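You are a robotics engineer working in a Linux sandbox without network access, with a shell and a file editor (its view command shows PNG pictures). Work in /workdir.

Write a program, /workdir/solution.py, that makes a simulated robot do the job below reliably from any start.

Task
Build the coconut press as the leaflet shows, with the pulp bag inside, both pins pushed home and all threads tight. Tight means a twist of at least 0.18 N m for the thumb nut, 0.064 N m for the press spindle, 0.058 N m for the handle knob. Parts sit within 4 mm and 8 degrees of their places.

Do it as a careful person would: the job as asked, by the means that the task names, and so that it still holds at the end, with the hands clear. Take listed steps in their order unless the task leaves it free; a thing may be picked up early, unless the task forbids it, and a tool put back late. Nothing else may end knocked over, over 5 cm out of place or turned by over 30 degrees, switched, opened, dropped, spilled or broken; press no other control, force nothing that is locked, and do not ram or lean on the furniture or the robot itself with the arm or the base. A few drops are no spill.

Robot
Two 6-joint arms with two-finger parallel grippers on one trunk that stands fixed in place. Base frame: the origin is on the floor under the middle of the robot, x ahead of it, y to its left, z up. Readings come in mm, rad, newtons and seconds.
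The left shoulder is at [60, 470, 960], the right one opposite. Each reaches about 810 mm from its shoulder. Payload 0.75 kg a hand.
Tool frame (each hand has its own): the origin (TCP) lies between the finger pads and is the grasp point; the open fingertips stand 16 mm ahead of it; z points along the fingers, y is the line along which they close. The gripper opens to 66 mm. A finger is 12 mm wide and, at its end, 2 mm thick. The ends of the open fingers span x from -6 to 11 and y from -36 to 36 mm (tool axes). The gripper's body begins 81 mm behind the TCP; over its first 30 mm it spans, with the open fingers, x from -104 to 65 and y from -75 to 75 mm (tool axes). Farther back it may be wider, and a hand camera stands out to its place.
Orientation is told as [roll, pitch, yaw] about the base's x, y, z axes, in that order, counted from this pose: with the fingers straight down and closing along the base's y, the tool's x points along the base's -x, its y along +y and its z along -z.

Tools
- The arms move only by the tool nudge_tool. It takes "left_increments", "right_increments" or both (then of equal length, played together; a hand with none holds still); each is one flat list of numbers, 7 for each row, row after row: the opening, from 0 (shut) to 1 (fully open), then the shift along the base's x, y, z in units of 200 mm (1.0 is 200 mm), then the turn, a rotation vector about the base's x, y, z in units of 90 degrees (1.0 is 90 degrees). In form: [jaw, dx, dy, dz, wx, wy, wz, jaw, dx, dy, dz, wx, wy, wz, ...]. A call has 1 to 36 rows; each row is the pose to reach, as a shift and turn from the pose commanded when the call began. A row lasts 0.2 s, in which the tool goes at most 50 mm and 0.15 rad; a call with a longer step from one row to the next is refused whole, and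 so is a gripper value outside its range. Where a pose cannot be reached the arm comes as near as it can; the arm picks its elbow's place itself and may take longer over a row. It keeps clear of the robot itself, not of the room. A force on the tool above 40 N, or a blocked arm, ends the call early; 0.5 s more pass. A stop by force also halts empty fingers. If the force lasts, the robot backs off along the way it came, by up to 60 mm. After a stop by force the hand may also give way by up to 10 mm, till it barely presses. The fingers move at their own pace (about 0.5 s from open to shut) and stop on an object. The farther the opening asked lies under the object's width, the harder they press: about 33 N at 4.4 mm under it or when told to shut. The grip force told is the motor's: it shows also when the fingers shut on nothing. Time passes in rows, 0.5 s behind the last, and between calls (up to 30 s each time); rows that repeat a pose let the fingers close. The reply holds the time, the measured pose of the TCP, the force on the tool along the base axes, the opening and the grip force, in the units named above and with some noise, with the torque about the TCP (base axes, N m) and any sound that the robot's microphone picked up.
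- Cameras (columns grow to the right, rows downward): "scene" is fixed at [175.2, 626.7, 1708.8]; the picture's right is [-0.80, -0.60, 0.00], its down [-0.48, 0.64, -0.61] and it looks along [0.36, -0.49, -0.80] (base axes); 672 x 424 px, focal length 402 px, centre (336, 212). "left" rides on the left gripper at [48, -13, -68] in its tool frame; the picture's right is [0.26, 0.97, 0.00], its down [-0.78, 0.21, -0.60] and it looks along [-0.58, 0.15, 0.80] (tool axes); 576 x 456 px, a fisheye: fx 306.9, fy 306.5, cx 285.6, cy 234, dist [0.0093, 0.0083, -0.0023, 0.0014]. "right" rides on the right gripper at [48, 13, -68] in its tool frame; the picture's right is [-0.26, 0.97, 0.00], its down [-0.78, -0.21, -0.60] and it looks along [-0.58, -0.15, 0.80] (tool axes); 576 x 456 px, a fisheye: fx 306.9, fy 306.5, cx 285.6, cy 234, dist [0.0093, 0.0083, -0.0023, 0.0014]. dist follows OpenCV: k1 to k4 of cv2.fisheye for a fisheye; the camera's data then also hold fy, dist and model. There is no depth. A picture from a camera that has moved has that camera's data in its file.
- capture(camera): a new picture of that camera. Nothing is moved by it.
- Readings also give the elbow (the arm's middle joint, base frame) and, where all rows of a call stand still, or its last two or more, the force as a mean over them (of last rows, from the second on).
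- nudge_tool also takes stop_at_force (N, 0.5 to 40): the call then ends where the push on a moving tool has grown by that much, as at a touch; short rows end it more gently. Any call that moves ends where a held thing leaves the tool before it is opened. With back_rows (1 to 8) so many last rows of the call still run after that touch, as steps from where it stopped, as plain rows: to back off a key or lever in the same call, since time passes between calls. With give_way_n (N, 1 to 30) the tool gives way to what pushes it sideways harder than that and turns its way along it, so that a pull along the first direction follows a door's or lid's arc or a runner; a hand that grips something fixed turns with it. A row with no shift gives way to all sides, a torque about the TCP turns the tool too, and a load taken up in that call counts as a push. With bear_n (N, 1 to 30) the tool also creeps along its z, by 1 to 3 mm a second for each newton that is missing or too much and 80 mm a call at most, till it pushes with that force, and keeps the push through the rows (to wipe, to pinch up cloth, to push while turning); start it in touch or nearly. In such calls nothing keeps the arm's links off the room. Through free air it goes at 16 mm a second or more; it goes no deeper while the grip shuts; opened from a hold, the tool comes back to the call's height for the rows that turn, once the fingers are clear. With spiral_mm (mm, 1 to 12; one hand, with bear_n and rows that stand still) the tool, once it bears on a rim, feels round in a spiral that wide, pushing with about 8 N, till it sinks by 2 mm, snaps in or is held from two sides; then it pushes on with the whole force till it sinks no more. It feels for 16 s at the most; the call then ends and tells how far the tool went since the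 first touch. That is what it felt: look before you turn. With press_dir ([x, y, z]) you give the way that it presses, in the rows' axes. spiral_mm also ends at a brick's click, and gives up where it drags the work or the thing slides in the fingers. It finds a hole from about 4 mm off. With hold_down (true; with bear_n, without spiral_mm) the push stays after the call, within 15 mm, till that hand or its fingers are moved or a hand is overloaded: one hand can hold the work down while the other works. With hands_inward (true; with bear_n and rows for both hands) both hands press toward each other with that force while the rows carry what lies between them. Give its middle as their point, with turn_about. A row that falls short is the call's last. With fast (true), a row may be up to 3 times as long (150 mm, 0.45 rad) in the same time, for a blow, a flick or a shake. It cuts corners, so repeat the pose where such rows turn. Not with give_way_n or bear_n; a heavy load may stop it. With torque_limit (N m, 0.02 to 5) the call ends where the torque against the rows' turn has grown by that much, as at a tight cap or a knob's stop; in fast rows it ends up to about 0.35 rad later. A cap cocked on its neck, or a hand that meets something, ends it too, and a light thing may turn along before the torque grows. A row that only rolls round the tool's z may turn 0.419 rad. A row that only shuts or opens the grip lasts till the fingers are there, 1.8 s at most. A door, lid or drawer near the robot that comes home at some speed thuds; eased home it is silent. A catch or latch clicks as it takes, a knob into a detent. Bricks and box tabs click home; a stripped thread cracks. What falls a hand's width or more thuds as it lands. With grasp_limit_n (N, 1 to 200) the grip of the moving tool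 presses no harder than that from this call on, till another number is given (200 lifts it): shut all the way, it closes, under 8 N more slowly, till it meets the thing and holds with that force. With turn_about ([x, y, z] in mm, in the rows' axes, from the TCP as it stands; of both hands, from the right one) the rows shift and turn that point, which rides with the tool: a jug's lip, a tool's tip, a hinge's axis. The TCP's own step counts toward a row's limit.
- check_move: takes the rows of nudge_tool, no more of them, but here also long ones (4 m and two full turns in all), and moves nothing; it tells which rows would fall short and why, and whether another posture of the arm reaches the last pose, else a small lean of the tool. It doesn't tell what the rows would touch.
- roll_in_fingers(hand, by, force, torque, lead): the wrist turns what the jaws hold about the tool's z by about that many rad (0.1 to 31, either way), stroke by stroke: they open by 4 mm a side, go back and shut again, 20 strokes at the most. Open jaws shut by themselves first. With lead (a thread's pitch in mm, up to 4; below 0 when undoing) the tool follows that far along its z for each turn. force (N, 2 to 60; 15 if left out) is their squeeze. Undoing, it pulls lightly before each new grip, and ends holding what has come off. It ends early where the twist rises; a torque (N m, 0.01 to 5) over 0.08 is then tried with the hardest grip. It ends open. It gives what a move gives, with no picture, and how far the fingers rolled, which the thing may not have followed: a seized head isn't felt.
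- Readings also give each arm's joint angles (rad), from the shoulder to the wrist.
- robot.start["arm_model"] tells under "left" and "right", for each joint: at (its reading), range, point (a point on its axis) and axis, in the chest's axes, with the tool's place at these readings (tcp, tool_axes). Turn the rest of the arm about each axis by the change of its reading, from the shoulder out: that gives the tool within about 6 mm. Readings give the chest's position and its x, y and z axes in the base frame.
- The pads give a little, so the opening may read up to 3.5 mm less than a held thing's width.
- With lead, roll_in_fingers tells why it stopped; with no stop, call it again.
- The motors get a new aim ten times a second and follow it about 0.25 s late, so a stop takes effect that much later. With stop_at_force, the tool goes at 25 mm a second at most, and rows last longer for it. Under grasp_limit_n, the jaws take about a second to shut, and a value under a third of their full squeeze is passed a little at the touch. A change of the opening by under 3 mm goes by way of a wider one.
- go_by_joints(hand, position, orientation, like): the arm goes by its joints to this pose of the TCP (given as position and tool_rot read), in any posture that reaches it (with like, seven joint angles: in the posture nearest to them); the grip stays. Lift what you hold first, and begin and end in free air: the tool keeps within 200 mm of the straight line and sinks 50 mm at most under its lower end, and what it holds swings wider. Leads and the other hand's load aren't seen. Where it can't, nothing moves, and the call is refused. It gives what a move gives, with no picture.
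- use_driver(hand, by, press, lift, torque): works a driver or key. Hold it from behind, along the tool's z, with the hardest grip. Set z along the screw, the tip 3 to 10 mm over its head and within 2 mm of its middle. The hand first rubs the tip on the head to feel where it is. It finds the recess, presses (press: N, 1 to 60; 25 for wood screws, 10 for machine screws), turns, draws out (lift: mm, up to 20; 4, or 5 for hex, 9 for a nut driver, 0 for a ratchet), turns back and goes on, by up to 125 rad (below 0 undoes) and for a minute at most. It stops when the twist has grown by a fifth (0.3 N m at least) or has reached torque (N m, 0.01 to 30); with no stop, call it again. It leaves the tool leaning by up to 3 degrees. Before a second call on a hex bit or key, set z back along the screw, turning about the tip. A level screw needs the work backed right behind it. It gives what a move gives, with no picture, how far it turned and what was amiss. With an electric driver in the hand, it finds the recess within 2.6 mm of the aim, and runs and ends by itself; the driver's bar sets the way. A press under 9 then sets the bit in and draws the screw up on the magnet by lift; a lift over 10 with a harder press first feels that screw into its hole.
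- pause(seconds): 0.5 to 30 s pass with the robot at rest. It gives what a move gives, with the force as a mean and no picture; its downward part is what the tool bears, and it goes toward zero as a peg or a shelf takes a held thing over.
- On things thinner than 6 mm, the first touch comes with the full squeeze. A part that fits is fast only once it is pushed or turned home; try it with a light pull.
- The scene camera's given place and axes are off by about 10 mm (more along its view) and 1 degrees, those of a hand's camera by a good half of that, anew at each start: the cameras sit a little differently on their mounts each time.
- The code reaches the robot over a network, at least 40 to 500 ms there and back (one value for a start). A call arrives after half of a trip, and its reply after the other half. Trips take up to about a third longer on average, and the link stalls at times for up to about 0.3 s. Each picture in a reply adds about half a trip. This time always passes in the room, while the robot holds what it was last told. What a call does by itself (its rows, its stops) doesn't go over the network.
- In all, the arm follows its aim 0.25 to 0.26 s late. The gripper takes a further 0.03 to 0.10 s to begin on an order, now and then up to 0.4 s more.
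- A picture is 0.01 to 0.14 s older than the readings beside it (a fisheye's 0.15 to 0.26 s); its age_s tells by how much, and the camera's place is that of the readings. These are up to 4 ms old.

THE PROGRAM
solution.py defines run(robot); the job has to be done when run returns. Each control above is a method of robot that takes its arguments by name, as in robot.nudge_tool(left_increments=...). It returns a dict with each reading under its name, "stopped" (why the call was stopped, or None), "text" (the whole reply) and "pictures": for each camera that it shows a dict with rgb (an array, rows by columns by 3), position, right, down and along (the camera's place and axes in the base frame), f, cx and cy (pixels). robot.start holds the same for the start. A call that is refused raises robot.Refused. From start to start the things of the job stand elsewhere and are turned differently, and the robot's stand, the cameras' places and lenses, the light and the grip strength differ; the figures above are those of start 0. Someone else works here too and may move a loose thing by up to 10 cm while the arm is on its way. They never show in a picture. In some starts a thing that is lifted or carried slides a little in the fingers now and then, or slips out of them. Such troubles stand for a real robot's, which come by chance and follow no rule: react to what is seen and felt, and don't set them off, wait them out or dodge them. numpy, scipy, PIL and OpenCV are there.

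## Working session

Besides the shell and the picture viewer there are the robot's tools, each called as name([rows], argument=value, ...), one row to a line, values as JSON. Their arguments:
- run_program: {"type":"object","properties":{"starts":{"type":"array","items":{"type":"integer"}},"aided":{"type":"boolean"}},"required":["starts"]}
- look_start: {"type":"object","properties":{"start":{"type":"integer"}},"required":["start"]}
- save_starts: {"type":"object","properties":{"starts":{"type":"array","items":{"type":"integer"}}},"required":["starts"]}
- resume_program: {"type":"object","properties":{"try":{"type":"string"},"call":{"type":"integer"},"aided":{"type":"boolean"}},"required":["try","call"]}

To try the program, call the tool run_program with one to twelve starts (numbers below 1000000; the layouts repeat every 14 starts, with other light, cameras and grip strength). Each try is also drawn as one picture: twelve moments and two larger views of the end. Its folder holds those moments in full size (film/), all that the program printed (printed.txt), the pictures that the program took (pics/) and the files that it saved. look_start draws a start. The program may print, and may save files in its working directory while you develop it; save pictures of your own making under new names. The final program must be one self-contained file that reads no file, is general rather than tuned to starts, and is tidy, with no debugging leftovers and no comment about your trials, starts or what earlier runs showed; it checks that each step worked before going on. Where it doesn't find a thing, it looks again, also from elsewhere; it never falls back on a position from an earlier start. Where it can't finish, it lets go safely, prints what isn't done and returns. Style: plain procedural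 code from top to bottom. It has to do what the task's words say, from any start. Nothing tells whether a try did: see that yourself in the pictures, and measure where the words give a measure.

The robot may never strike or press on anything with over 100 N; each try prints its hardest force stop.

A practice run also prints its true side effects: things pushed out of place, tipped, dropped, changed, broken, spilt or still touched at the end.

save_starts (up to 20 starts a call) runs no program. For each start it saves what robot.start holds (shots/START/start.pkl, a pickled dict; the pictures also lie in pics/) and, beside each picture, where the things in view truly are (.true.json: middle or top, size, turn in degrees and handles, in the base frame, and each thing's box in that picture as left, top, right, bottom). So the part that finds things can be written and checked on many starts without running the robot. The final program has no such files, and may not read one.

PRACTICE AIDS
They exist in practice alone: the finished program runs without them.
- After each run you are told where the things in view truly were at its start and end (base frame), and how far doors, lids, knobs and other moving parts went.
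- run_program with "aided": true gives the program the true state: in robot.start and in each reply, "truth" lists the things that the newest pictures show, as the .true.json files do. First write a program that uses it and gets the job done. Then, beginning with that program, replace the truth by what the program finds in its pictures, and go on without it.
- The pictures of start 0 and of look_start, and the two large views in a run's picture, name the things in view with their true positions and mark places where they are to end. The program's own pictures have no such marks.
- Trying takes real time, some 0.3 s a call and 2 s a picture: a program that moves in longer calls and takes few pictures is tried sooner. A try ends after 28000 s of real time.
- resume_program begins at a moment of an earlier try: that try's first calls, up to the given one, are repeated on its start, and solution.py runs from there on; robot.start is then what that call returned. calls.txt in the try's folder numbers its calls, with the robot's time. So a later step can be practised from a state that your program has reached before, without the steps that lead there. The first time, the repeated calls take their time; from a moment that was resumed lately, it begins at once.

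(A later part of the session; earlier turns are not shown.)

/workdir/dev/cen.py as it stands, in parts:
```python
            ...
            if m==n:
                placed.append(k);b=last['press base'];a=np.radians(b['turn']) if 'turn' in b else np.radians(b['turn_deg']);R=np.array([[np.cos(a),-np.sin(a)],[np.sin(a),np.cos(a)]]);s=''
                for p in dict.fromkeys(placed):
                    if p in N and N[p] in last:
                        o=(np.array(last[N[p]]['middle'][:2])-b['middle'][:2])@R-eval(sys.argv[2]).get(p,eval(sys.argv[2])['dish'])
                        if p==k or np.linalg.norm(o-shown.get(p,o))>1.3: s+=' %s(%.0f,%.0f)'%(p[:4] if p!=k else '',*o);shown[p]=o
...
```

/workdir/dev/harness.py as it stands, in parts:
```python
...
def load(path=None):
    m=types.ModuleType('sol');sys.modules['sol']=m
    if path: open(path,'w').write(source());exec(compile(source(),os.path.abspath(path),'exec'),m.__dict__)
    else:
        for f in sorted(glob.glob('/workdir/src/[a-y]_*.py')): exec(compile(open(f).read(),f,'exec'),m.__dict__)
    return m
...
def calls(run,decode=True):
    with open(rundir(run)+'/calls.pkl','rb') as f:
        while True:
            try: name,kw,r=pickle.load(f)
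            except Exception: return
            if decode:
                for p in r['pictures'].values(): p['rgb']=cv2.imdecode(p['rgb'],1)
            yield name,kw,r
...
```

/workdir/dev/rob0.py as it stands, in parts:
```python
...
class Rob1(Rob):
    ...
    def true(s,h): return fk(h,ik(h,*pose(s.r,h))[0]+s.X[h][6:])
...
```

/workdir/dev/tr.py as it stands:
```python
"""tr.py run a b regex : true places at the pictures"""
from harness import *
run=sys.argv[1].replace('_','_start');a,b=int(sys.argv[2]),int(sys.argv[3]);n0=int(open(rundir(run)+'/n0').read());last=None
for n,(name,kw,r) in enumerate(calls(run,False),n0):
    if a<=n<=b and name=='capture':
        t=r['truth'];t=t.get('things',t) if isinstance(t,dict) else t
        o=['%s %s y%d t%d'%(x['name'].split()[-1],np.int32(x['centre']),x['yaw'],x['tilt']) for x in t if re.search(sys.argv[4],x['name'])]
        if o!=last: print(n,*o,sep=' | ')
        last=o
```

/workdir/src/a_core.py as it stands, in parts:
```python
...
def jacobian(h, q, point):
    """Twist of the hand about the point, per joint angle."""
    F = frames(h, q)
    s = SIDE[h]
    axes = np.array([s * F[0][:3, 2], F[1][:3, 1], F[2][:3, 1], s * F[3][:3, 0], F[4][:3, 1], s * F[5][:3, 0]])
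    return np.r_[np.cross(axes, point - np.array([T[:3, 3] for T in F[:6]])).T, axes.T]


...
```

```bash
cd /workdir/dev; sed -i "s/a=np.radians(b\['turn'\]) if 'turn' in b else np.radians(b\['turn_deg'\])/a=np.radians(b['yaw'])/; s/\['middle'\]/['centre']/g" cen.py; python cen.py 027 "dict(dish=(0,33),cup=(0,-63),sieve=(0,-63),pan=(0,19.2))"
```

```text
31 cup1.5(1,1) | siev1.1(1,1) | pan1.0(2,-0) | dish2.1(2,-1) | barr1.2(1,0) | bag1.4(-0,2) | disc1.7 dish(3,1) barr(3,1) bag(1,3)(3,1) | bar | spin | knob
33 cup1.7(-0,1) | siev2.5(2,1) | pan0.6(-1,-0) | dish1.2(2,-0) | barr1.8(2,2) | bag1.4 dish(1,1)(-1,3) | disc0.8 barr(1,3)(2,2) | bar | spin | knob
34 cup4.7(1,-7) | cup0.8(1,0)
37 cup0.3(0,-1) | siev0.4 cup(-0,1)(-0,1) | pan1.4(1,-1) | dish1.2 pan(1,0)(1,-1) | barr0.6 pan(1,-1) dish(0,1)(1,0)
40 cup0.8(0,1) | siev0.6(1,1) | pan2.0(2,-0) | dish0.7 pan(-0,-0)(-0,-1) | barr3.5 dish(-4,-0)(-3,1) | barr4.0 pan(2,2) dish(-1,4)(0,4) | barr2.6 dish(-0,0)(-1,2) | bag1.0 dish(-1,1)(-2,4) | disc0.7(-0,2) | bar pan(-0,2) barr(-4,2) disc(-2,3) | spin | knob
41 cup0.3(1,1) | siev2.5(1,4) | pan1.6(2,-1) | dish1.9(1,-2) | barr4.2(2,-4) | barr1.9 pan(2,1) dish(0,0)(2,1) | bag2.6(2,5) | disc1.1(3,-0)
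```

```bash
cd /workdir/dev; cat ev.py | head -60; for s in 31 33 37 40 41; do grep -E " slide |PLACED" ../runs/027_start$s/log.txt | python3 -c "
import sys,re,math
o=[];c=[]
for l in sys.stdin:
    w=re.sub(r'[][]',' ',l).split()
    if w[2]=='slide': c.append('%.0f'%math.hypot(float(w[3]),float(w[4])));z=w[5]
    else:
        if w[3] in 'cup sieve pan dish barrel bag disc'.split(): o.append(w[3]+' '+''.join(c)+' z'+z+' >'+w[-3][:3])
        c=[]
print(' | '.join(o))"; done
```

```text
"""ev.py [patch] : the estimator of src on the recorded operations; errors relative to the base"""
from off import *
from multiprocessing import Pool
MID={'column':89.5,'pin':30.5,'cup':16,'sieve':12.5,'dish':13,'barrel':35,'bag':27,'disc':20,'bar':9,'washer':3,'nut':7,'pan':9,'handle':6}
def evaluate(run,patch='',hook=None):
    S=load();cv2.setNumThreads(1);exec(patch,S.__dict__);n0,ops=pickle.load(open('/tmp/ops_%s.pkl'%run,'rb'));pics={};truth={};out={};cur={}
    class R:
        def capture(s,camera): return dict(pictures={c:{**p,'rgb':cv2.imdecode(p['rgb'],1)} for c,p in op['reply']['pictures'].items()})
    restore(S,rundir(run)+f'/ck/{n0}.pkl',R());S.set_jaw=lambda h,*a:S.ARM[h].update(zip(('read','width'),op.get('after',op['arm'])[h]));S.let_go=lambda *a:0;miss=[];base=None
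    for op in ops:
        f,a=op['f'],op['a']
        if f=='stand_upright': break
        for h in S.HANDS: S.ARM[h].update(zip(('read','width'),op['arm'][h]))
        for n,p in op['part'].items(): S.PART[n].update({k:p[k] for k in('built','lost','doubt','tries')})
        if f=='snap':
            pic=S.snap(a[0]);n=op['n']+1;pics[n]=pic;truth[n]=op['reply']['truth'];base=next((t for t in truth[n] if 'base' in t['name']),base)
            for k in list(pics)[:-30]: del pics[k]
        elif f=='steadied':
            S.steadied(pics[a[0]]);hook and hook(S,pics[a[0]],'base',run,a[0],truth[a[0]])
        elif f=='review': S.review([pics[k] for k in a[0]],*a[1:])
        elif f=='grip':
            try: S.grip(*a)
            except S.Failed: pass
        elif f=='put':
            S.put(a[0],S.pose(a[0]) if op['by'] in('let_go','lose') else a[1],*a[2:])
            if op['by']=='let_go' and hasattr(S,'TOUCH'): S.slacken('base',S.TOUCH)
        elif f=='slacken':
            for n,p in op['part'].items():
                if n=='base' or p['built']: S.PART[n]['T']=p['T']
            S.slacken(*a)
        elif f=='pair_up': S.pair_up(*a)
        elif f=='spot':
            name=a[1];k=name.split()[0];ok=S.spot(pics[a[0]],*a[1:]);hook and hook(S,pics[a[0]],name,run,a[0],truth[a[0]])
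            if op['ok'] and not ok: miss.append('%s:%d:%s'%(run[-2:],a[0],name))
            for name in [n for n,p in S.PART.items() if p['holder'] or n==a[1]]:
                k=name.split()[0]
                if k in MID and base:
                    c=S.at(S.pose(name),(0,-14*(k=='pan'),MID[k]));ts=[t['centre'] for t in truth[a[0]] if k in t['name'].split()]
                    cur.pop(name,0)
                    if ts:
                        t=min(ts,key=lambda t:S.norm(t-c));B=S.shift(np.subtract(base['centre'],(0,0,35)))@S.turn(2,base['yaw']*S.DEG)
                        cur[name]=a[0],S.at(S.inv(S.pose('base')),c)-S.at(S.inv(B),t)+99*(S.norm((t-B[:3,3])[:2])>125)
        elif f=='note' and a[0]!='FAILED' and op['by'] in cur:
            n,e=cur[op['by']];out[(run[-2:],n,op['by'].split()[0],a[0].strip()[0])]=S.norm(e[[0,2] if 'pin' in op['by'] else [0,1]])
    return out,miss
RUNS=sorted(f[9:-4] for f in glob.glob('/tmp/ops_*'))
if __name__=='__main__':
  for patch in sys.argv[1:] or ['']:
    with Pool(2) as p: res=p.starmap(evaluate,[(r,patch) for r in RUNS],1)
    E={k:v for o,_ in res for k,v in o.items() if v<30};print('PATCH',patch[:100])
    for w in 'lP':
        v=np.array([e for k,e in E.items() if k[3]==w]);print(' ',w,len(v),'rms %.2f'%np.sqrt(np.mean(v**2)),*['%s %.1f'%(m[:4],np.sqrt(np.mean([e*e for k,e in E.items() if k[3]==w and k[2]==m]))) for m in MID if any(k[2]==m and k[3]==w for k in E)])
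    print('  worst',*['%s:%d:%s%s=%.1f'%(*k,E[k]) for k in sorted(E,key=E.get)[::-1][:10]]);print('  missed',*[m for _,ms in res for m in ms][:20])
cup 10 z-0.5 >1.5 | sieve 100 z-0.7 >1.0 | pan 01 z0.4 >0.9 | dish 011 z0.8 >2.1 | barrel 0112 z0.2 >1.2 | bag 011112201 z0.4 >1.4 | disc 13210232 z-0.4 >1.6
cup 2 z-0.5 >1.7 | sieve 112 z-0.6 >2.4 | pan 11 z-1.3 >0.6 | dish 110 z0.6 >1.2 | barrel 1001 z1. >1.8 | bag 210112212 z1.3 >1.3 | disc 1111 z0.1 >0.8
cup 21 z0.7 >0.3 | sieve 22 z-1. >0.4 | pan 102 z2.8 >1.3 | dish 012 z0.2 >1.2 | barrel 02101 z-0.3 >0.5
cup 22 z-0.4 >0.8 | sieve 011 z2.2 >0.5 | pan 102 z2.5 >1.9 | dish 102 z-0.6 >0.6 | barrel 2311 z2. >3.5 | barrel 13356771 z-0.6 >4.0 | barrel 111212 z0.1 >2.5 | bag 22222111 z1.4 >1.0 | disc 11012 z-0.7 >0.6
cup 211 z-0.4 >0.3 | sieve 012 z-0.9 >2.4 | pan 20 z1. >1.6 | dish 001 z0.4 >1.9 | barrel 0112 z0.7 >4.2 | barrel 122102 z0.3 >1.8 | bag 111111012 z-0.1 >2.6 | disc 00110 z0.4 >1.0
```

```bash
cd /workdir/dev; ./R 027 800; python - <<'E'
import json,glob
for l in range(14):
    T={}
    for f in glob.glob(f'/workdir/shots/{l}/pics/*.true.json')+glob.glob(f'/workdir/shots/{l}/*.true.json'):
        j=json.load(open(f));j=j if isinstance(j,list) else j.get('things',j)
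        for t in j: T[t['name']]=t
    print(l,*['%s %s %d t%d'%(n.split()[-1],[int(v) for v in T[n]['centre']],T[n]['yaw'],T[n]['tilt']) for n in ('press base','cross bar','turning handle') if n in T])
E
```

```text
== 027_start28
<88 clear bag> <113 clear washer 2> <137 clear knob> ~~~<178 TEXT stopped in row 7 (left hand): the force on the tool passed its limit at 40 N (the> <178 STOPPED stopped in row 7 (left hand): the force on the tool passed its limit at 40 N (> <196 LOCATE base 0.74 [561.8 32.9 741. ] 1.00> <222 LOCATE base 0.72 [515.8 30.1 741.5] 1.00> column1@273 ~column2@312 <312 FAILED no hand can take the pin 1 to its place> <314 FAILED no hand can take the pin 1 to its place> <316 FAILED no hand can take the pin 1 to its place> <318 FAILED no hand can take the pin 1 to its place> <320 FAILED no hand can take the pin 1 to its place> <322 FAILED no hand can take the pin 1 to its place>
== 027_start29
<87 STOCK cup 0.40> <97 LOCATE cup 0.41 [375.6 60.3 739.5] 1.00> <106 LOCATE cup 0.26 [ 408.2 -287.3 744.1] 1.00> <106 clear cup> <129 clear bag> <152 clear nut 1> <182 clear knob> <237 LOCATE base 0.62 [488.9 18.3 741.5] 1.00> <262 LOCATE base 0.57 [438.6 20.1 740.9] 1.00> column1@316 column2@351 <367 FAILED the place for the pin 1 was not seen> <377 LOCATE base 0.57 [438.7 20.4 740.7] 1.00> <382 FAILED the place for the pin 1 was not seen> <394 LOCATE base 0.57 [438.3 20.5 741.1] 1.00> <398 FAILED the place for the pin 1 was not seen> <410 LOCATE base 0.57 [438.2 20.5 741.1] 1.00> <414 FAILED the place for the pin 1 was not seen> <426 LOCATE base 0.55 [438.2 20.2 741.2] 1.00> <430 FAILED the place for the pin 1 was not seen> <442 LOCATE base 0.54 [438.3 20.2 741. ] 1.00> <446 FAILED the 
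== 027_start30
<87 STOCK washer 1 0.33> <87 STOCK washer 2 0.25> <98 LOCATE washer 1 0.29 [ 597.7 -114.7 738.1] 1.00> <109 LOCATE washer 1 0.23 [ 442.6 -116.1 741.3] 0.97> <120 LOCATE washer 1 0.28 [ 593.9 -114.8 740.8] 1.00> <131 LOCATE washer 2 0.26 [ 597.5 -114.5 736.7] 1.00> <141 LOCATE washer 2 0.31 [ 647.6 -421.4 740. ] 0.99> <152 LOCATE washer 2 0.24 [ 454.6 -115.9 739.2] 0.97> <152 clear bag> <208 LOCATE base 0.68 [481.8 17.2 740.8] 1.00> <233 LOCATE base 0.63 [438.1 -1.5 740.3] 1.00> column1@273 column2@328 <343 FAILED the place for the pin 1 was not seen> <352 LOCATE base 0.71 [438. -1.2 741.1] 1.00> <355 FAILED the place for the pin 1 was not seen> <366 LOCATE base 0.74 [438.1 -1.2 741. ] 1.00> <369 FAILED the place for the pin 1 was not seen> <382 LOCATE base 0.69 [437.9 -1.4 741.1] 1.00> <38
== 027_start31
<87 clear nut 1> <137 LOCATE base 0.64 [486.4 27.1 740.7] 1.00> <161 LOCATE base 0.63 [442. 4.5 740.7] 1.00> ~~column1@199 column2@252 pin1@283 pin2@332 cup@355 sieve@379 pan@406 dish@433(2.1,0.7,0) barrel@463 bag@497 ~~~disc@533(1.7,0.0,1) <544 TEXT stopped in row 5 (right hand): the force on the tool passed its limit at 40 N (th> <544 STOPPED stopped in row 5 (right hand): the force on the tool passed its limit at 40 N > <546 TEXT stopped in row 5 (right hand): the force on the tool passed its limit at 40 N (th> <546 STOPPED stopped in row 5 (right hand): the force on the tool passed its limit at 40 N > <547 FAILED the right arm was stopped on its way> ~bar@581 washer1@614 washer2@644 nut1@673(1.2,6.4,1) <798 TIGHT nut 1 True 1.52 -0.65 0.02> nut2@824(1.0,5.8,0) <950 TIGHT nut 2 True 0.4
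== 027_start32
<86 STOCK cup 0.42> <94 LOCATE cup 0.52 [283.4 240.5 747. ] 0.96> <123 LOCATE base 0.68 [492.4 6.1 741.7] 1.00> <146 LOCATE base 0.61 [444.8 -29.5 741.1] 1.00> ~column1@183(0.8,-1.9,0) column2@224 <224 clear spindle> pin1@292(1.5,-1.5,1) <292 clear barrel> pin2@382(2.0,-1.0,1) <394 FAILED the fingers missed the cup> <404 LOCATE cup 0.48 [282.9 239.1 747.3] 0.96> <420 FAILED the fingers missed the cup> <430 LOCATE cup 0.53 [282.5 237.2 747.6] 0.96> <443 FAILED the fingers missed the cup> <453 LOCATE cup 0.48 [280.9 235.2 747.7] 0.96> <468 FAILED the fingers missed the cup> <478 LOCATE cup 0.47 [280.7 230.9 746.9] 0.96> <493 FAILED the fingers missed the cup> <503 LOCATE cup 0.50 [280.8 228.1 746.5] 0.96> <516 FAILED the fingers missed the cup>
== 027_start33
<86 STOCK cup 0.41> <96 LOCATE cup 0.46 [283.4 73.3 740.3] 1.00> <96 clear cup> <115 clear nut 1> <160 LOCATE base 0.67 [424.6 7.8 741.3] 1.00> <185 LOCATE base 0.61 [379.2 9.1 741.3] 1.00> column1@225 ~column2@261(0.7,-1.6,0) ~~~<303 TEXT stopped in row 17 (right hand): the force on the tool passed its limit at 40 N (t> <303 STOPPED stopped in row 17 (right hand): the force on the tool passed its limit at 40 N> ~<306 FAILED the pin 1 does not go in> pin1@328(1.0,2.1,0) <343 FAILED the place for the pin 2 was not seen> <353 LOCATE base 0.55 [379.2 10. 741.2] 1.00> <356 FAILED the place for the pin 2 was not seen> <368 LOCATE base 0.60 [379.7 10.1 741.3] 1.00> ~~~~<394 FAILED the pin 2 does not go in> ~pin2@425 cup@451(1.7,0.9,0) sieve@477(2.5,-0.7,0) pan@504 dish@530 barrel@563(1.8,1.3,0) 
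== 027_start34
<86 STOCK bar 0.40> <86 STOCK cup 0.43> <86 STOCK handle 0.42> <86 STOCK column 2 0.42> <97 LOCATE bar 0.69 [ 657.4 -365.1 755.2] 0.99> <106 LOCATE cup 0.41 [453.8 448.3 740.5] 1.00> <115 LOCATE handle 0.59 [ 332.8 -481.8 748.6] 0.99> <124 LOCATE column 2 0.66 [ 524.5 -410.8 750. ] 1.00> <124 clear washer 1> <149 clear spindle> <200 LOCATE base 0.62 [439.8 -18.3 741.5] 1.00> <227 LOCATE base 0.61 [404.8 -16.1 741.2] 1.00> ~column1@264 ~column2@302(1.6,-0.0,0) ~~<341 TEXT stopped in row 7 (right hand): the force on the tool passed its limit at 40 N (th> <341 STOPPED stopped in row 7 (right hand): the force on the tool passed its limit at 40 N > ~~<347 FAILED the pin 1 does not go in> pin1@374(0.5,1.9,1) pin2@404 <419 FAILED the place for the cup was not seen> <431 LOCATE base 0.60 [406.3 -1
== 027_start35
<86 STOCK cup 0.42> <94 LOCATE cup 0.46 [336.8 348.9 744.6] 0.97> <94 clear sieve> <126 TEXT stopped in row 7 (right hand): the force on the tool passed its limit at 40 N (th> <126 STOPPED stopped in row 7 (right hand): the force on the tool passed its limit at 40 N > <143 LOCATE base 0.65 [480.5 8.7 740.8] 1.00> <170 LOCATE base 0.59 [432.6 10.3 740.8] 1.00> column1@222(2.1,-1.8,0) column2@264(0.8,-1.5,0) <278 FAILED the place for the pin 1 was not seen> <288 LOCATE base 0.60 [432.6 10.6 741. ] 1.00> <289 TEXT stopped in row 26 (right hand): the force on the tool passed its limit at 40 N (t> <289 STOPPED stopped in row 26 (right hand): the force on the tool passed its limit at 40 N> <291 TEXT heard: thud> <291 TEXT stopped in row 5 (right hand): the held thing left the tool; the commanded
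== 027_start37
<86 clear nut 1> <111 clear knob> <165 LOCATE base 0.67 [471.6 45.3 741.2] 1.00> <191 LOCATE base 0.70 [448.5 37.4 741. ] 1.00> column1@249(0.4,-1.7,0) column2@293(2.6,-1.1,0) pin1@331 ~pin2@366 cup@393 sieve@419 pan@444(1.4,1.8,1) dish@474 ~barrel@508 <522 FAILED the place for the bag was not seen> <531 LOCATE base 0.65 [448.4 38.9 741.4] 1.00> <534 FAILED the place for the bag was not seen> <546 LOCATE base 0.65 [448.2 39. 741.4] 1.00> <549 FAILED the place for the bag was not seen> <561 LOCATE base 0.64 [448.2 38.9 741.3] 1.00> <564 FAILED the place for the bag was not seen> <577 LOCATE base 0.63 [448.2 38.8 741.3] 1.00> <580 FAILED the place for the bag was not seen> <592 LOCATE base 0.67 [448.4 38.8 741.2] 1.00> <595 FAILED the place for the bag was not seen>
== 027_start38
<86 clear sieve> <107 clear bag> <121 TEXT stopped in row 11 (right hand): the held thing left the tool; the commanded pose > <121 STOPPED stopped in row 11 (right hand): the held thing left the tool; the commanded po> <122 FAILED the bag slipped out of the fingers> <134 LOCATE bag 0.62 [ 346.4 -122.1 748.6] 0.97> <134 clear bag> <159 clear nut 1> <207 LOCATE base 0.57 [485.2 8.4 740.5] 1.00> <230 LOCATE base 0.59 [442.1 22.1 740.7] 1.00> ~column1@283 ~column2@321 <335 FAILED the place for the pin 1 was not seen> <345 LOCATE base 0.54 [442. 22.8 740.6] 1.00> <347 TEXT right hand out of reach, approached as far as the arm can: row 29 (row 29: the ar> <347 STOPPED None ['right hand out of reach, approached as far as the arm can: row 29 (row > <348 TEXT right hand out of reach, approached as 
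== 027_start40
<87 clear disc> <141 LOCATE base 0.63 [430.6 -26. 741. ] 1.00> <165 LOCATE base 0.56 [386.2 -40.5 740.7] 1.00> column1@204 column2@238 ~~~~<271 FAILED the pin 1 does not go in> pin1@294 ~~~~<330 FAILED the pin 2 does not go in> pin2@367(0.7,2.0,1) cup@401 <403 FAILED the sieve is not where it was> <412 LOCATE sieve 0.68 [351.4 520.2 738.8] 1.00> sieve@442 pan@474(2.0,1.4,1) dish@503 ~barrel@540(3.5,1.1,1) <540 FAILED the barrel does not sit in its place> <553 LOCATE barrel 0.59 [420.8 -39.4 811.6] 1.00> ~~~~barrel@599(4.0,0.7,0) <599 FAILED the barrel does not sit in its place> <614 LOCATE barrel 0.57 [424.4 -42.9 811.6] 1.00> ~barrel@653(2.6,0.8,0) bag@698 disc@731 ~~~~<773 FAILED the bar does not go in> ~~~~<818 TEXT stopped in row 6 (right hand): the force on the tool passed its limit a
== 027_start41
<87 STOCK dish 0.40> <87 STOCK washer 2 0.26> <96 LOCATE dish 0.58 [555.5 193.5 751.3] 1.00> <106 LOCATE washer 2 0.28 [679.5 90.1 742.4] 0.99> <115 LOCATE washer 2 0.22 [ 631.6 -436.6 738.2] 1.00> <142 LOCATE base 0.67 [479.3 -50.8 741.2] 1.00> <165 LOCATE base 0.65 [460.5 -54.4 741.4] 1.00> column1@196(2.2,2.1,1) ~column2@236 ~~~~<271 FAILED the pin 1 does not go in> pin1@302 ~pin2@336 cup@389 sieve@414(2.5,-0.3,0) pan@443(1.6,1.1,1) dish@476(1.9,0.9,0) <479 FAILED the barrel is not where it was> <491 LOCATE barrel 0.59 [419.4 269.2 750.5] 1.00> barrel@522(4.2,0.9,0) <522 FAILED the barrel does not sit in its place> <536 LOCATE barrel 0.67 [462.8 -24.7 813. ] 1.00> ~barrel@579(1.9,0.4,0) bag@615(2.6,-0.6,1) disc@646 <661 FAILED the bar cannot be put in as it is held> <661 FAILED the bar 
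0 base [609, 31, 775] 7 t0 bar [753, -333, 755] -60 t5 handle [564, -341, 764] 71 t0
1 base [516, 42, 775] -90 t0 bar [680, -151, 755] -85 t25 handle [311, -288, 746] 86 t0
2 base [514, 15, 775] -88 t0 bar [446, -425, 753] -176 t2 handle [466, -264, 762] 82 t2
3 base [511, 28, 775] -90 t0 bar [693, -266, 760] 65 t6 handle [491, -176, 756] -116 t0
4 base [526, -8, 775] 95 t0 bar [650, -320, 749] 95 t0 handle [443, -421, 761] 133 t27
5 base [461, 28, 775] -91 t0 bar [570, -315, 766] 90 t4 handle [682, -279, 746] -51 t0
6 base [484, -22, 775] -3 t0 bar [659, -367, 761] -171 t6 handle [337, -484, 753] -82 t6
7 base [511, 28, 775] -90 t0 bar [727, -227, 755] -136 t4 handle [550, -448, 752] -109 t5
8 base [491, 23, 775] -179 t0 bar [719, -266, 754] -65 t5 handle [682, -101, 746] 6 t0
9 base [505, 53, 775] 3 t0 bar [672, -178, 763] 169 t19 handle [511, -327, 764] -90 t0
10 base [516, 14, 775] -92 t0 bar [721, -179, 754] 125 t24 handle [520, -469, 746] -175 t0
11 base [603, 29, 775] -13 t0 bar [691, -262, 767] -90 t0 handle [458, -461, 746] -68 t0
12 base [461, -22, 775] -90 t0 bar [591, -312, 767] -90 t0 handle [685, -260, 746] 50 t0
13 base [519, -39, 775] 0 t0 bar [672, -274, 749] 104 t0 handle [602, -459, 754] 7 t25
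```

View /workdir/runs/027_start28/film.png

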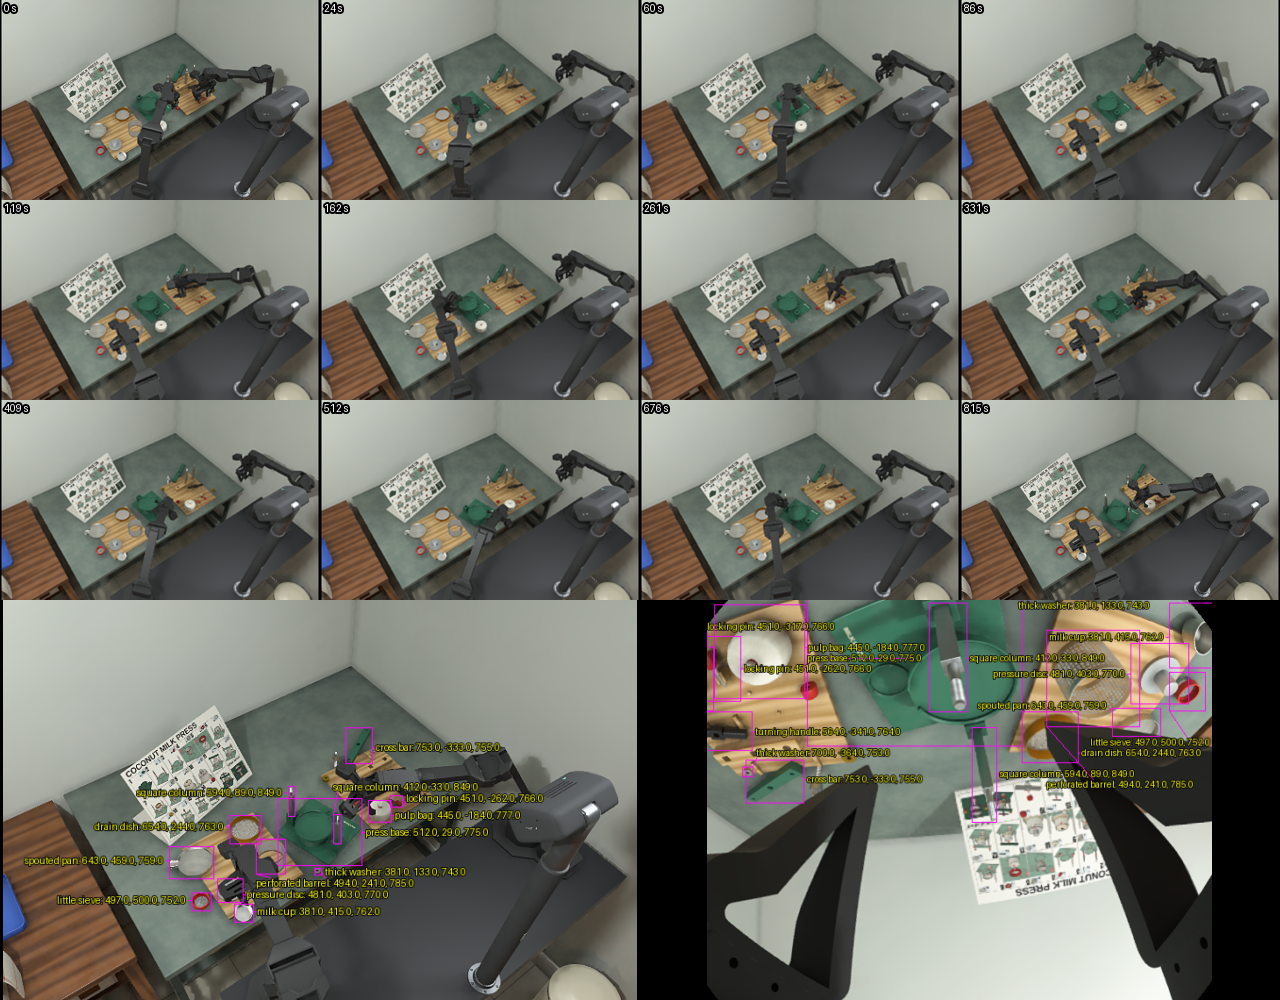

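```bash
cd /workdir/dev; python - <<'E'
from harness import *
for s in (28,29,30,31,32,33,34,35,37,38,40,41):
    out=[]
    for n,(name,kw,r) in enumerate(calls('027_start%d'%s,False)):
        if name=='capture':
            c=[t for t in r['truth'] if 'column' in t['name']]
            if len(c)==2 and all(abs(t['centre'][2]-849)<2 for t in c):
                o='%.1f/%d%d'%(np.linalg.norm(np.subtract(c[0]['centre'],c[1]['centre'])),c[0]['tilt'],c[1]['tilt'])
                if not out or out[-1].split(':')[1]!=o: out.append('%d:%s'%(n,o))
    print(s,*out[:12])
E
./L 027_31 547 581 "saw|lined|slide|wigg" | cut -c1-90 | tail -42
```

```text
28 312:190.4/00
29 351:190.1/00
30 328:190.0/00
31 252:189.4/00 922:190.4/00 950:189.4/00 981:190.4/00 1002:189.4/00 1075:190.4/00 1302:189.4/00 1449:190.4/00 1565:189.4/00
32 224:189.0/00
33 261:191.3/00 308:190.2/00 791:190.3/10 806:191.3/00 814:190.3/00 823:190.2/00 968:190.3/00 975:190.2/00 997:190.2/01 1011:190.3/00 1023:190.2/00 1058:190.3/00
34 302:190.5/00 349:190.8/00
35 264:190.6/00 300:189.6/00
37 293:189.8/00 331:190.1/00
38 321:191.0/00 525:191.1/00
40 238:190.4/00 273:189.4/00 777:190.4/00 835:189.4/00 839:189.3/00 844:189.4/00 860:189.3/00 895:190.3/00 1020:189.3/00 1037:190.3/00 1089:189.3/00 1115:190.3/00
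41 236:190.1/00
549 saw base 0.86 chi 0 [-0.8 0.1 0.] [0. 0. 0.5]
549 saw bar 0.81 chi 0 [0. 0. 0.2] [0.2 0.1 -0.]
549 saw bar 0.83 chi 0 [-0. -0. 0.] [0. 0. -0.]
552 saw base 0.48 chi 1 [-0.7 -0.3 -0.1] [0. 0. -0.5]
552 saw base 0.69 chi 0 [-2.6 -0.2 0.] [-0. 0. -0.3]
552 saw bar 0.84 chi 2 [-0.6 0.7 -0.8] [0.1 0. 0.]
552 saw column 1 0.86 chi 0 [-0.4 0.4 0.] [0. -0. -0.1]
554 saw base 0.74 chi 0 [-0.2 0.2 -0.] [0. -0. -0.2]
554 saw bar 1.00 chi 1 [0.3 0.4 0.4] [-0.2 -0.1 0.]
554 saw column 1 0.84 chi 0 [0.2 0.3 -0.2] [-0. 0. -0.1]
554 saw column 2 0.83 chi 1 [0.1 -0.8 -0.1] [0. 0. 0.]
556 saw base 0.78 chi 0 [-0.1 0.2 -0.] [0. -0. -0.]
556 saw bar 1.00 chi 1 [0.1 0. -0.2] [-0.6 0. 0.]
556 saw column 1 0.84 chi 0 [0. 0.1 -0.1] [0. -0. -0.1]
556 saw column 2 0.87 chi 0 [0. -0.3 -0.] [0. -0. 0.]
560 lined [-0. 0.5 -1. -1.2 -0.5 0.7]
561 saw base 0.73 chi 0 [-0. 0.1 -0.] [0. -0. -0.]
561 saw bar 0.96 chi 0 [0.1 -0. 0.] [-0.1 -0. -0.1]
561 saw column 1 0.76 chi 0 [0. 0.1 -0.1] [0. -0. -0.]
561 saw column 2 0.83 chi 0 [-0.1 -0.1 0.] [-0. -0. -0.]
569 lined [0. 0.3 -0.4 -1.5 -1.6 1.5]
570 slide [-0.9 -0.1 32.9] 35.02
571 slide [-0.4 -0.1 24.9] 25.86
572 slide [-0.1 -0.3 17.4] 17.94
573 slide [-0. -0.2 10.4] 10.42
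574 slide [1.4 -0.4 10.] 3.44
575 wiggled [-0.6 1.3 2.8]
576 slide [-0.1 0.6 -0.4] -3
581 saw base 0.82 chi 0 [-0.5 0. -0.] [-0. 0. 0.1]
581 saw bar 0.79 chi 0 [0.4 -0.6 -0.4] [0.1 -0.1 -0.2]
```

```bash
cd /workdir/dev; cat > wt.py <<'E'
from harness import *
S=load();D={}
for d in sorted(glob.glob('/workdir/runs/027*')):
    run=os.path.basename(d);spans=[];cur=None
    for l in open(d+'/log.txt'):
        w=l.split()
        if w[2]=='grip': cur=(w[3],int(w[0]))
        if w[2]=='slide' and cur: spans.append((*cur,int(w[0])));cur=None
    for n,(name,kw,r) in enumerate(calls(run,False)):
        if name!='nudge_tool': continue
        h='left' if 'left_increments' in kw else 'right'
        k=next((k for k,a,b in spans if a+1<n<b),None) if kw[h+'_increments'][0]==0 else 'none'
        if not k: continue
        q=np.delete(r[h+'_joint angles'],2);J=S.jacobian(h,q,np.array(r[h+'_position']))
        tau=J.T@np.r_[r[h+'_contact_force'],1000*np.array(r[h+'_moment'])]
        D.setdefault(k,[]).append((J[2],tau))
for k,v in D.items():
    v=np.array(v);print(k,len(v),*['%.2f'%(-(v[:,0,j]*v[:,1,j]).sum()/(v[:,0,j]**2).sum()) for j in (1,2,3,4)])
E
python wt.py; ./L 027_31 556 569 "trim|lined"; python q.py 027_35:1:2 | head -3; cat q.py
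```

```text
none 3963 0.96 -0.03 1.21 -0.20
bag 57 2.47 3.37 4.35 2.42
washer 67 2.05 2.39 2.52 4.77
knob 52 0.99 0.20 0.13 -4.97
column 237 2.18 1.20 1.56 6.19
cup 86 1.71 2.32 1.90 2.36
nut 74 0.78 -1.23 -0.09 -9.39
pin 154 1.23 2.13 2.43 -0.19
sieve 41 1.17 1.22 0.65 3.28
pan 30 1.87 2.57 1.82 2.92
dish 36 2.03 2.13 1.60 7.38
barrel 84 2.12 1.46 1.97 -1.35
disc 39 1.68 0.58 0.80 -0.67
bar 50 2.82 1.10 1.75 -9.96
spindle 48 0.98 -0.97 1.07 -16.13
handle 27 0.53 -1.40 0.01 -9.78
556 trim [-1. 1.2 5.2]
557 trim [-0.3 1.3 6.4]
558 trim [0.4 0.9 7.1]
559 trim [0.5 0.9 4.5]
560 trim [0.2 -0.2 1.5]
560 lined [-0. 0.5 -1. -1.2 -0.5 0.7]
561 trim [0. -0.1 1.5]
562 trim [-0.2 0.9 2.8]
563 trim [-0.3 1. 3.3]
564 trim [0.5 0.6 3.6]
565 trim [0.3 0.6 3.1]
566 trim [0.3 1.1 3.2]
567 trim [0. 1.1 2.2]
568 trim [0.3 1. 2.1]
569 trim [0.2 0.1 1.]
569 lined [0. 0.3 -0.4 -1.5 -1.6 1.5]
027_start35
1 go_by l 0 [ 340   95 1028] 0.93 0.40 1.12 0.00 1.64 0.93 F [-5  7 -6] w 65.9 
2 go_by r 0 [ 366 -249  997] 0.62 0.09 1.67 0.00 1.40 0.62 F [-5 -3 -6] w 65.9 
"""q.py run a b : joint readings and forces of the calls"""
from harness import *
for arg in sys.argv[1:]:
  run,a,b=arg.split(':');run=run.replace('_','_start');a,b=int(a),int(b);n0=int(open(rundir(run)+'/n0').read());print(run)
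  for n,(name,kw,r) in enumerate(calls(run,False),n0):
    if n>b: break
    if a<=n and name!='capture':
        h=kw.get('hand') or [k for k in kw if 'incr' in k][0].split('_')[0]
        print(n,name[:5],h[0],len(kw.get(h+'_increments',[]))//7,np.int32(r[h+'_position']),' '.join('%.2f'%x for x in np.delete(r[h+'_joint angles'],2)),'F',np.int32(r[h+'_contact_force']),'w',r[h+'_width'],(r['stopped'] or '')[:18],*[l[50:190] for l in r['text'].split('\n') if 'out of reach' in l])
```

```bash
cd /workdir; cat src/d_find.py; cd dev; ./L 027_34 431 640 "PLACED|FAILED|TEXT|LOCATE|grip|PLAN|saw sieve" | cut -c1-100 | head -40; ./L 027_40 1309 1377 "FAILED|TEXT|LOCATE|grip|PLAN" | cut -c1-100
```

```text
# ---------------------------------------------------------------- finding things

CELL = 2.
MAP = np.stack(np.meshgrid(np.arange(200, 900, CELL), np.arange(-680, 640, CELL), indexing='ij'), -1)


def likeness(rgb, colour):
    """How well pixels fit a colour, from 0 to 1."""
    light = np.log(rgb.astype(np.float32) + 8)
    red, blue, bright = light[..., 0] - light[..., 1], light[..., 2] - light[..., 1], rgb.max(-1) / 255
    limits = {'wood': lambda: (red - 0.02, 0.4 - red, -0.16 - blue, bright - 0.3),
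              'green': lambda: (-0.25 - red, -0.03 - blue),
              'red': lambda: (red - 0.4, red + blue - 0.15),
              'brass': lambda: (red + 0.1, 0.6 - red, np.maximum(-0.1 - blue - 2.4 * red, -0.68 - blue), -0.2 - blue),
              'steel': lambda: (red + 0.07, 0.14 - red, blue + 0.2, bright - 0.25),
              'white': lambda: (red + 0.07, 0.1 - red, blue + 0.15, bright - 0.65),
              'black': lambda: (red + 0.06, 0.2 - red, blue + 0.11, 0.38 - bright)}[colour]()
    return np.clip(0.5 + np.min(limits, axis=0) / 0.08, 0, 1)


def ground(xy):
    """Height of the table, or of the board that lies there."""
    height = np.full(xy.shape[:-1], TABLE)
    for name in {'rack', 'board'} & set(PART):
        local = (xy - pose(name)[:2, 3]) @ pose(name)[:2, :2]
        height[np.all(np.abs(local) < (160, 140), axis=-1)] += 10
    return height


def plan_view(pics, height, layer):
    """The mean, over the pictures, of a layer of each, laid out on the map at the given heights."""
    points = np.dstack([MAP, np.broadcast_to(height, MAP.shape[:2])])
    total, count = np.zeros(MAP.shape[:2] + (3,), np.float32), np.zeros(MAP.shape[:2], np.float32)
    for pic in pics:
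        eye = pic['camera'][:3, 3]
        span = 1.1 * (eye[2] - np.mean(height))
        near = tuple(slice(*np.searchsorted(ticks, (c - span, c + span))) for ticks, c in zip((MAP[:, 0, 0], MAP[0, :, 1]), eye))
        if min(points[near].shape[:2]) > 2:
            uv = np.float32(pixels(pic, points[near]))
            weight = sample(pic['clear'], uv) * np.maximum(1 - (norm(MAP[near] - eye[:2], axis=-1) / span) ** 2, 0)
            total[near] += weight[..., None] * layer(cv2.remap(pic['rgb'], uv, None, cv2.INTER_LINEAR))
            count[near] += weight
    return total / (count[..., None] + 0.15)


def edges_and_colour(rgb, colour):
    image = cv2.transform(np.log(rgb.astype(np.float32) + 25), 2 * np.eye(3) - 0.4)
    gx, gy = cv2.Sobel(image, -1, 0, 1, scale=1 / 8), cv2.Sobel(image, -1, 1, 0, scale=1 / 8)
    xx, xy, yy = [cv2.transform(a * b, np.ones((1, 3))) for a, b in ((gx, gx), (gx, gy), (gy, gy))]
    size = xx + yy + 0.008
    return cv2.merge([(xx - yy) / size, 2 * xy / size, np.float32(likeness(rgb, colour))])


def surround(name, T, margin):
    """Points that lie round the part's outline as seen from above."""
    edges = shape_of(name)['edges']
    ways = ring(1, 0, n=36)[:, :3]
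    points = apply(T, edges[:, :3])
    corners = points[(points @ ways.T).argmax(0)] + margin * ways
    length = np.r_[0, np.cumsum(norm((np.roll(corners, -1, 0) - corners)[:, :2], axis=1))]
    return np.transpose([np.interp(np.arange(32) * length[-1] / 32, length, np.r_[c, c[0]]) for c in corners.T])


def guesses(pics, name, rest, count, allowed=True):
    """The poses at which the plan view looks most like the part as it rests."""
    form = shape_of(name)
    floor = cv2.blur(ground(MAP), (9, 9))
    level = form['level'] if np.allclose(rest, np.eye(4)) else 1.3 * rest[2, 3]
    view = plan_view(pics, floor + level, lambda rgb: edges_and_colour(rgb, form['colour']))
    view = cv2.split(cv2.GaussianBlur(view, (0, 0), 0.8))
    half = int(form['radius'] / CELL) + 4
    x, y, wide, high = cv2.boundingRect(np.uint8(allowed & (cv2.blur(view[2], (3, 3)) > 0.25)))
    near = np.s_[max(y - half, 0):y + high + half, max(x - half, 0):x + wide + half]
    view, floor, allowed = [layer[near] for layer in view], floor[near], np.broadcast_to(allowed, floor.shape)[near]
    best, best_yaw = np.zeros(floor.shape), np.zeros(floor.shape)
    for yaw in np.arange(0, max(180 * form['turns'], 1) if rest[2, 2] > 0.99 else 360, 3 if half > 50 else 8) * DEG:
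        T = turn(2, yaw) @ rest
        along = form['edges'][:, 3:6] @ T[:3, :3].T
        points = apply(T, form['edges'][:, :3]) + form['edges'][:, 6:] * np.cross(along, UP)
        use = (np.abs(points[:, 2] - level) < 7) & (np.abs(along[:, 2]) < 0.9)
        along, paint, outside = along[use], apply(T, form['paint']), surround(name, T, 7)
        scores = []
        for layer, where, values in zip(view + view[2:], (points[use], points[use], paint, outside),
                                        (along[:, 1] ** 2 - along[:, 0] ** 2, -2 * along[:, 0] * along[:, 1], 1, 1)):
            kernel = np.zeros((2 * half + 1,) * 2, np.float32)
            np.add.at(kernel, tuple(np.round(where[:, :2] / CELL + half).astype(int).T), values / len(where))
            scores.append(cv2.filter2D(layer, -1, kernel, borderType=cv2.BORDER_CONSTANT))
        score = allowed * (scores[0] + scores[1] + 0.08) * (np.maximum(scores[2] - 0.8 * scores[3], 0) + 0.08)
        best_yaw[score > best] = yaw
        best = np.maximum(best, score)
    out = []
    for _ in range(count):
        i, j = np.unravel_index(best.argmax(), best.shape)
        out.append(shift((*MAP[near][i, j], floor[i, j])) @ turn(2, best_yaw[i, j]) @ rest)
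        cv2.circle(best, (int(j), int(i)), max(half // 2, 5), 0, -1)
    return out


def colour_fit(pics, name, T):
    """How well the pictures show the part's colour on it, and not round it."""
    form, means = shape_of(name), []
    for local in (form['paint'], apply(inv(T), surround(name, T, 4))):
        values = [likeness(sample(pic['rgb'], uv[seen]), form['colour'])
                  for pic in pics for _, uv, seen in [in_sight(pic, name, T, local)]]
        means.append(np.concatenate(values).sum() / (sum(map(len, values)) + 1))
    return means[0] - 0.5 * means[1]


def ranked(results):
    return sorted(results, key=lambda result: -result[0])


def judge(pics, name, T):
    """Fit a guess to the best of the pictures. Gives a score from 0 to 1 and the pose."""
    def worth(pic):
        uv, _, _, far = expected_edges(pic, name, T)
        return np.sum(1 / far)

    pics = sorted(pics, key=worth)[-4:]
    lean = min(5 / shape_of(name)['radius'] + 0.02, 0.2)
    axes = np.kron(np.eye(2), T[:3, :3])
    cov = axes @ np.diag([2.5, 2.5, 3, 0.14 if name in ('bar', 'handle') else lean, lean, 0.05]) ** 2 @ axes.T
    results = []
    for scale in (1, 0.6):
        T, _, match = fit(pics, name, T, cov * scale)
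        points = apply(T, shape_of(name)['edges'][:, :3])
        sunk = np.max(ground(points[:, :2]) - points[:, 2])
        afloat = (-sunk - 25) * (norm((T - pose('base'))[:2, 3]) > 125)
        results.append((match * (0.4 + 0.6 * colour_fit(pics, name, T)) - 0.02 * max(sunk - 11, afloat, 0), T))
    return ranked(results)[0]


def is_taken(name, points):
    """Which points lie in or right over another part that lies about."""
    taken = np.zeros(points.shape[:-1], bool)
    for other, part in PART.items():
        if other not in (name, 'rack', 'board') and not part['lost'] and not part['holder'] and not (name == 'base' and part['built']):
            solids = shape_of(other)['solids'].copy()
            solids[solids[:, 0] == 1, 3] = 0
            taken |= distance(apply(inv(part['T']), points), solids + (0, 0, 0, 0, 0, -10, 10)) < 1
    return taken


def search(pics, name, rests, near=None):
    """Scores and poses for a part, among the ways it may rest, the best first."""
    floor = np.dstack([MAP, ground(MAP) + 6])
    allowed = ~is_taken(name, floor) & (MAP[..., 0] > pose('rack')[0, 3] - 210)
    if 'leaflet' in PART:
        local = apply(inv(pose('leaflet')), floor)
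        allowed &= (local[..., 0] < -8) | (np.abs(local[..., 1]) > 215 + local[..., 0])
    if near is not None:
        allowed &= norm(MAP - near[:2], axis=-1) < 130
    poses = [T for rest in rests for T in guesses(pics, name, rest, 6 if near is None else 4, allowed)]
    if name.startswith('column'):
        poses += [pose('rack') @ shift((RACK[0], RACK[1] + y, 10)) @ turn(2, yaw) for y in (0, -70) for yaw in (0, np.pi / 2)]
    results = [judge(pics, name, T) for T in poses]
    middle = shape_of(name)['paint'].mean(0)
    results = [(score * ~is_taken(name, at(T, middle)[None])[0], T) for score, T in results]
    note('search', name, [(round(float(s), 2), *np.int32(T[:3, 3]).tolist()) for s, T in results])  #DEV
    return ranked(results)

431 LOCATE base 0.60 [406.3 -15.4 740.9] 1.00
454 PLACED cup 4.66 4.53 8.69
454 FAILED the cup does not sit in its place
469 LOCATE cup 0.55 [417.1 -86.2 755.5] 0.99
469 PLAN cup 1.57 pick
478 grip cup 51.30 53.00 [-0.2 0. 0.3]
506 PLACED cup 0.79 1.14 0.68
506 PLAN sieve 2.87 pick
510 saw sieve 0.45 chi 7 [3.7 3.3 4.5] [0.2 0.8 0.]
510 saw sieve 0.54 chi 6 [5.2 6.1 5.2] [5.3 -2.5 -0.1]
512 saw sieve 0.59 chi 1 [-0.2 0.5 0.7] [0.4 0.2 0.1]
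516 grip sieve 55.00 56.20 [-0.7 0. -0.4]
518 saw sieve 0.49 chi 1 [0.1 0. 0.3] [2.4 -1.6 -0.1]
518 saw sieve 0.54 chi 2 [0. 0.5 2.9] [6.7 -3.1 -0.1]
521 saw sieve 0.48 chi 0 [0. -0.4 -0.1] [-0.9 -0.2 0.]
521 saw sieve 0.45 chi 0 [-0.1 -1. 0.9] [1.3 0.1 0.1]
521 FAILED the sieve slipped out of the fingers
533 LOCATE sieve 0.26 [418.2 -75.5 744.3] 0.99
582 FAILED the sieve was not found
634 FAILED the sieve was not found
1309 PLAN spindle 8.31 pick
1324 grip spindle 25.10 26.20 [0.3 0. 0.]
1326 FAILED the spindle slipped out of the fingers
1339 LOCATE spindle 0.48 [681.4 -35. 741.1] 1.00
1339 PLAN spindle 8.11 pick
1353 grip spindle 25.30 26.20 [0.2 -0. 0.]
```

```bash
cd /workdir/dev; python tr.py 027_34 506 533 sieve | cut -c1-600; python tr.py 027_40 1310 1345 spindle | cut -c1-500; python q.py 027_40:1324:1328; python v.py 027_34:510,518,521 027_40:1326 027_34:453,454 c=3
```

```text
506 | sieve [300 110 757] y-171 t20
518 | sieve [298 110 805] y-165 t25
521 | sieve [419 -80 816] y-144 t16
525 | sieve [417 -81 783] y-145 t0
1313
027_start40
1324 nudge r 2 [680 -49 805] 0.55 1.21 0.69 0.64 0.33 2.50 F [15  6  0] w 25.1 
1325 nudge r 12 [678 -48 844] 0.55 1.13 0.71 0.56 0.38 2.58 F [-4  0 -1] w 4.6 
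1327 nudge r 2 [680 -49 847] 0.55 1.13 0.71 0.54 0.38 2.61 F [-13  -6   0] w 29.6 
1328 nudge r 9 [673 -58 870] 0.54 1.03 0.83 0.56 0.36 2.57 F [-13  -6   0] w 29.6 
```

View /workdir/dev/pics/a.png

```text
The path /workdir/dev/pics/a.png does not exist. Please provide a valid path.
```

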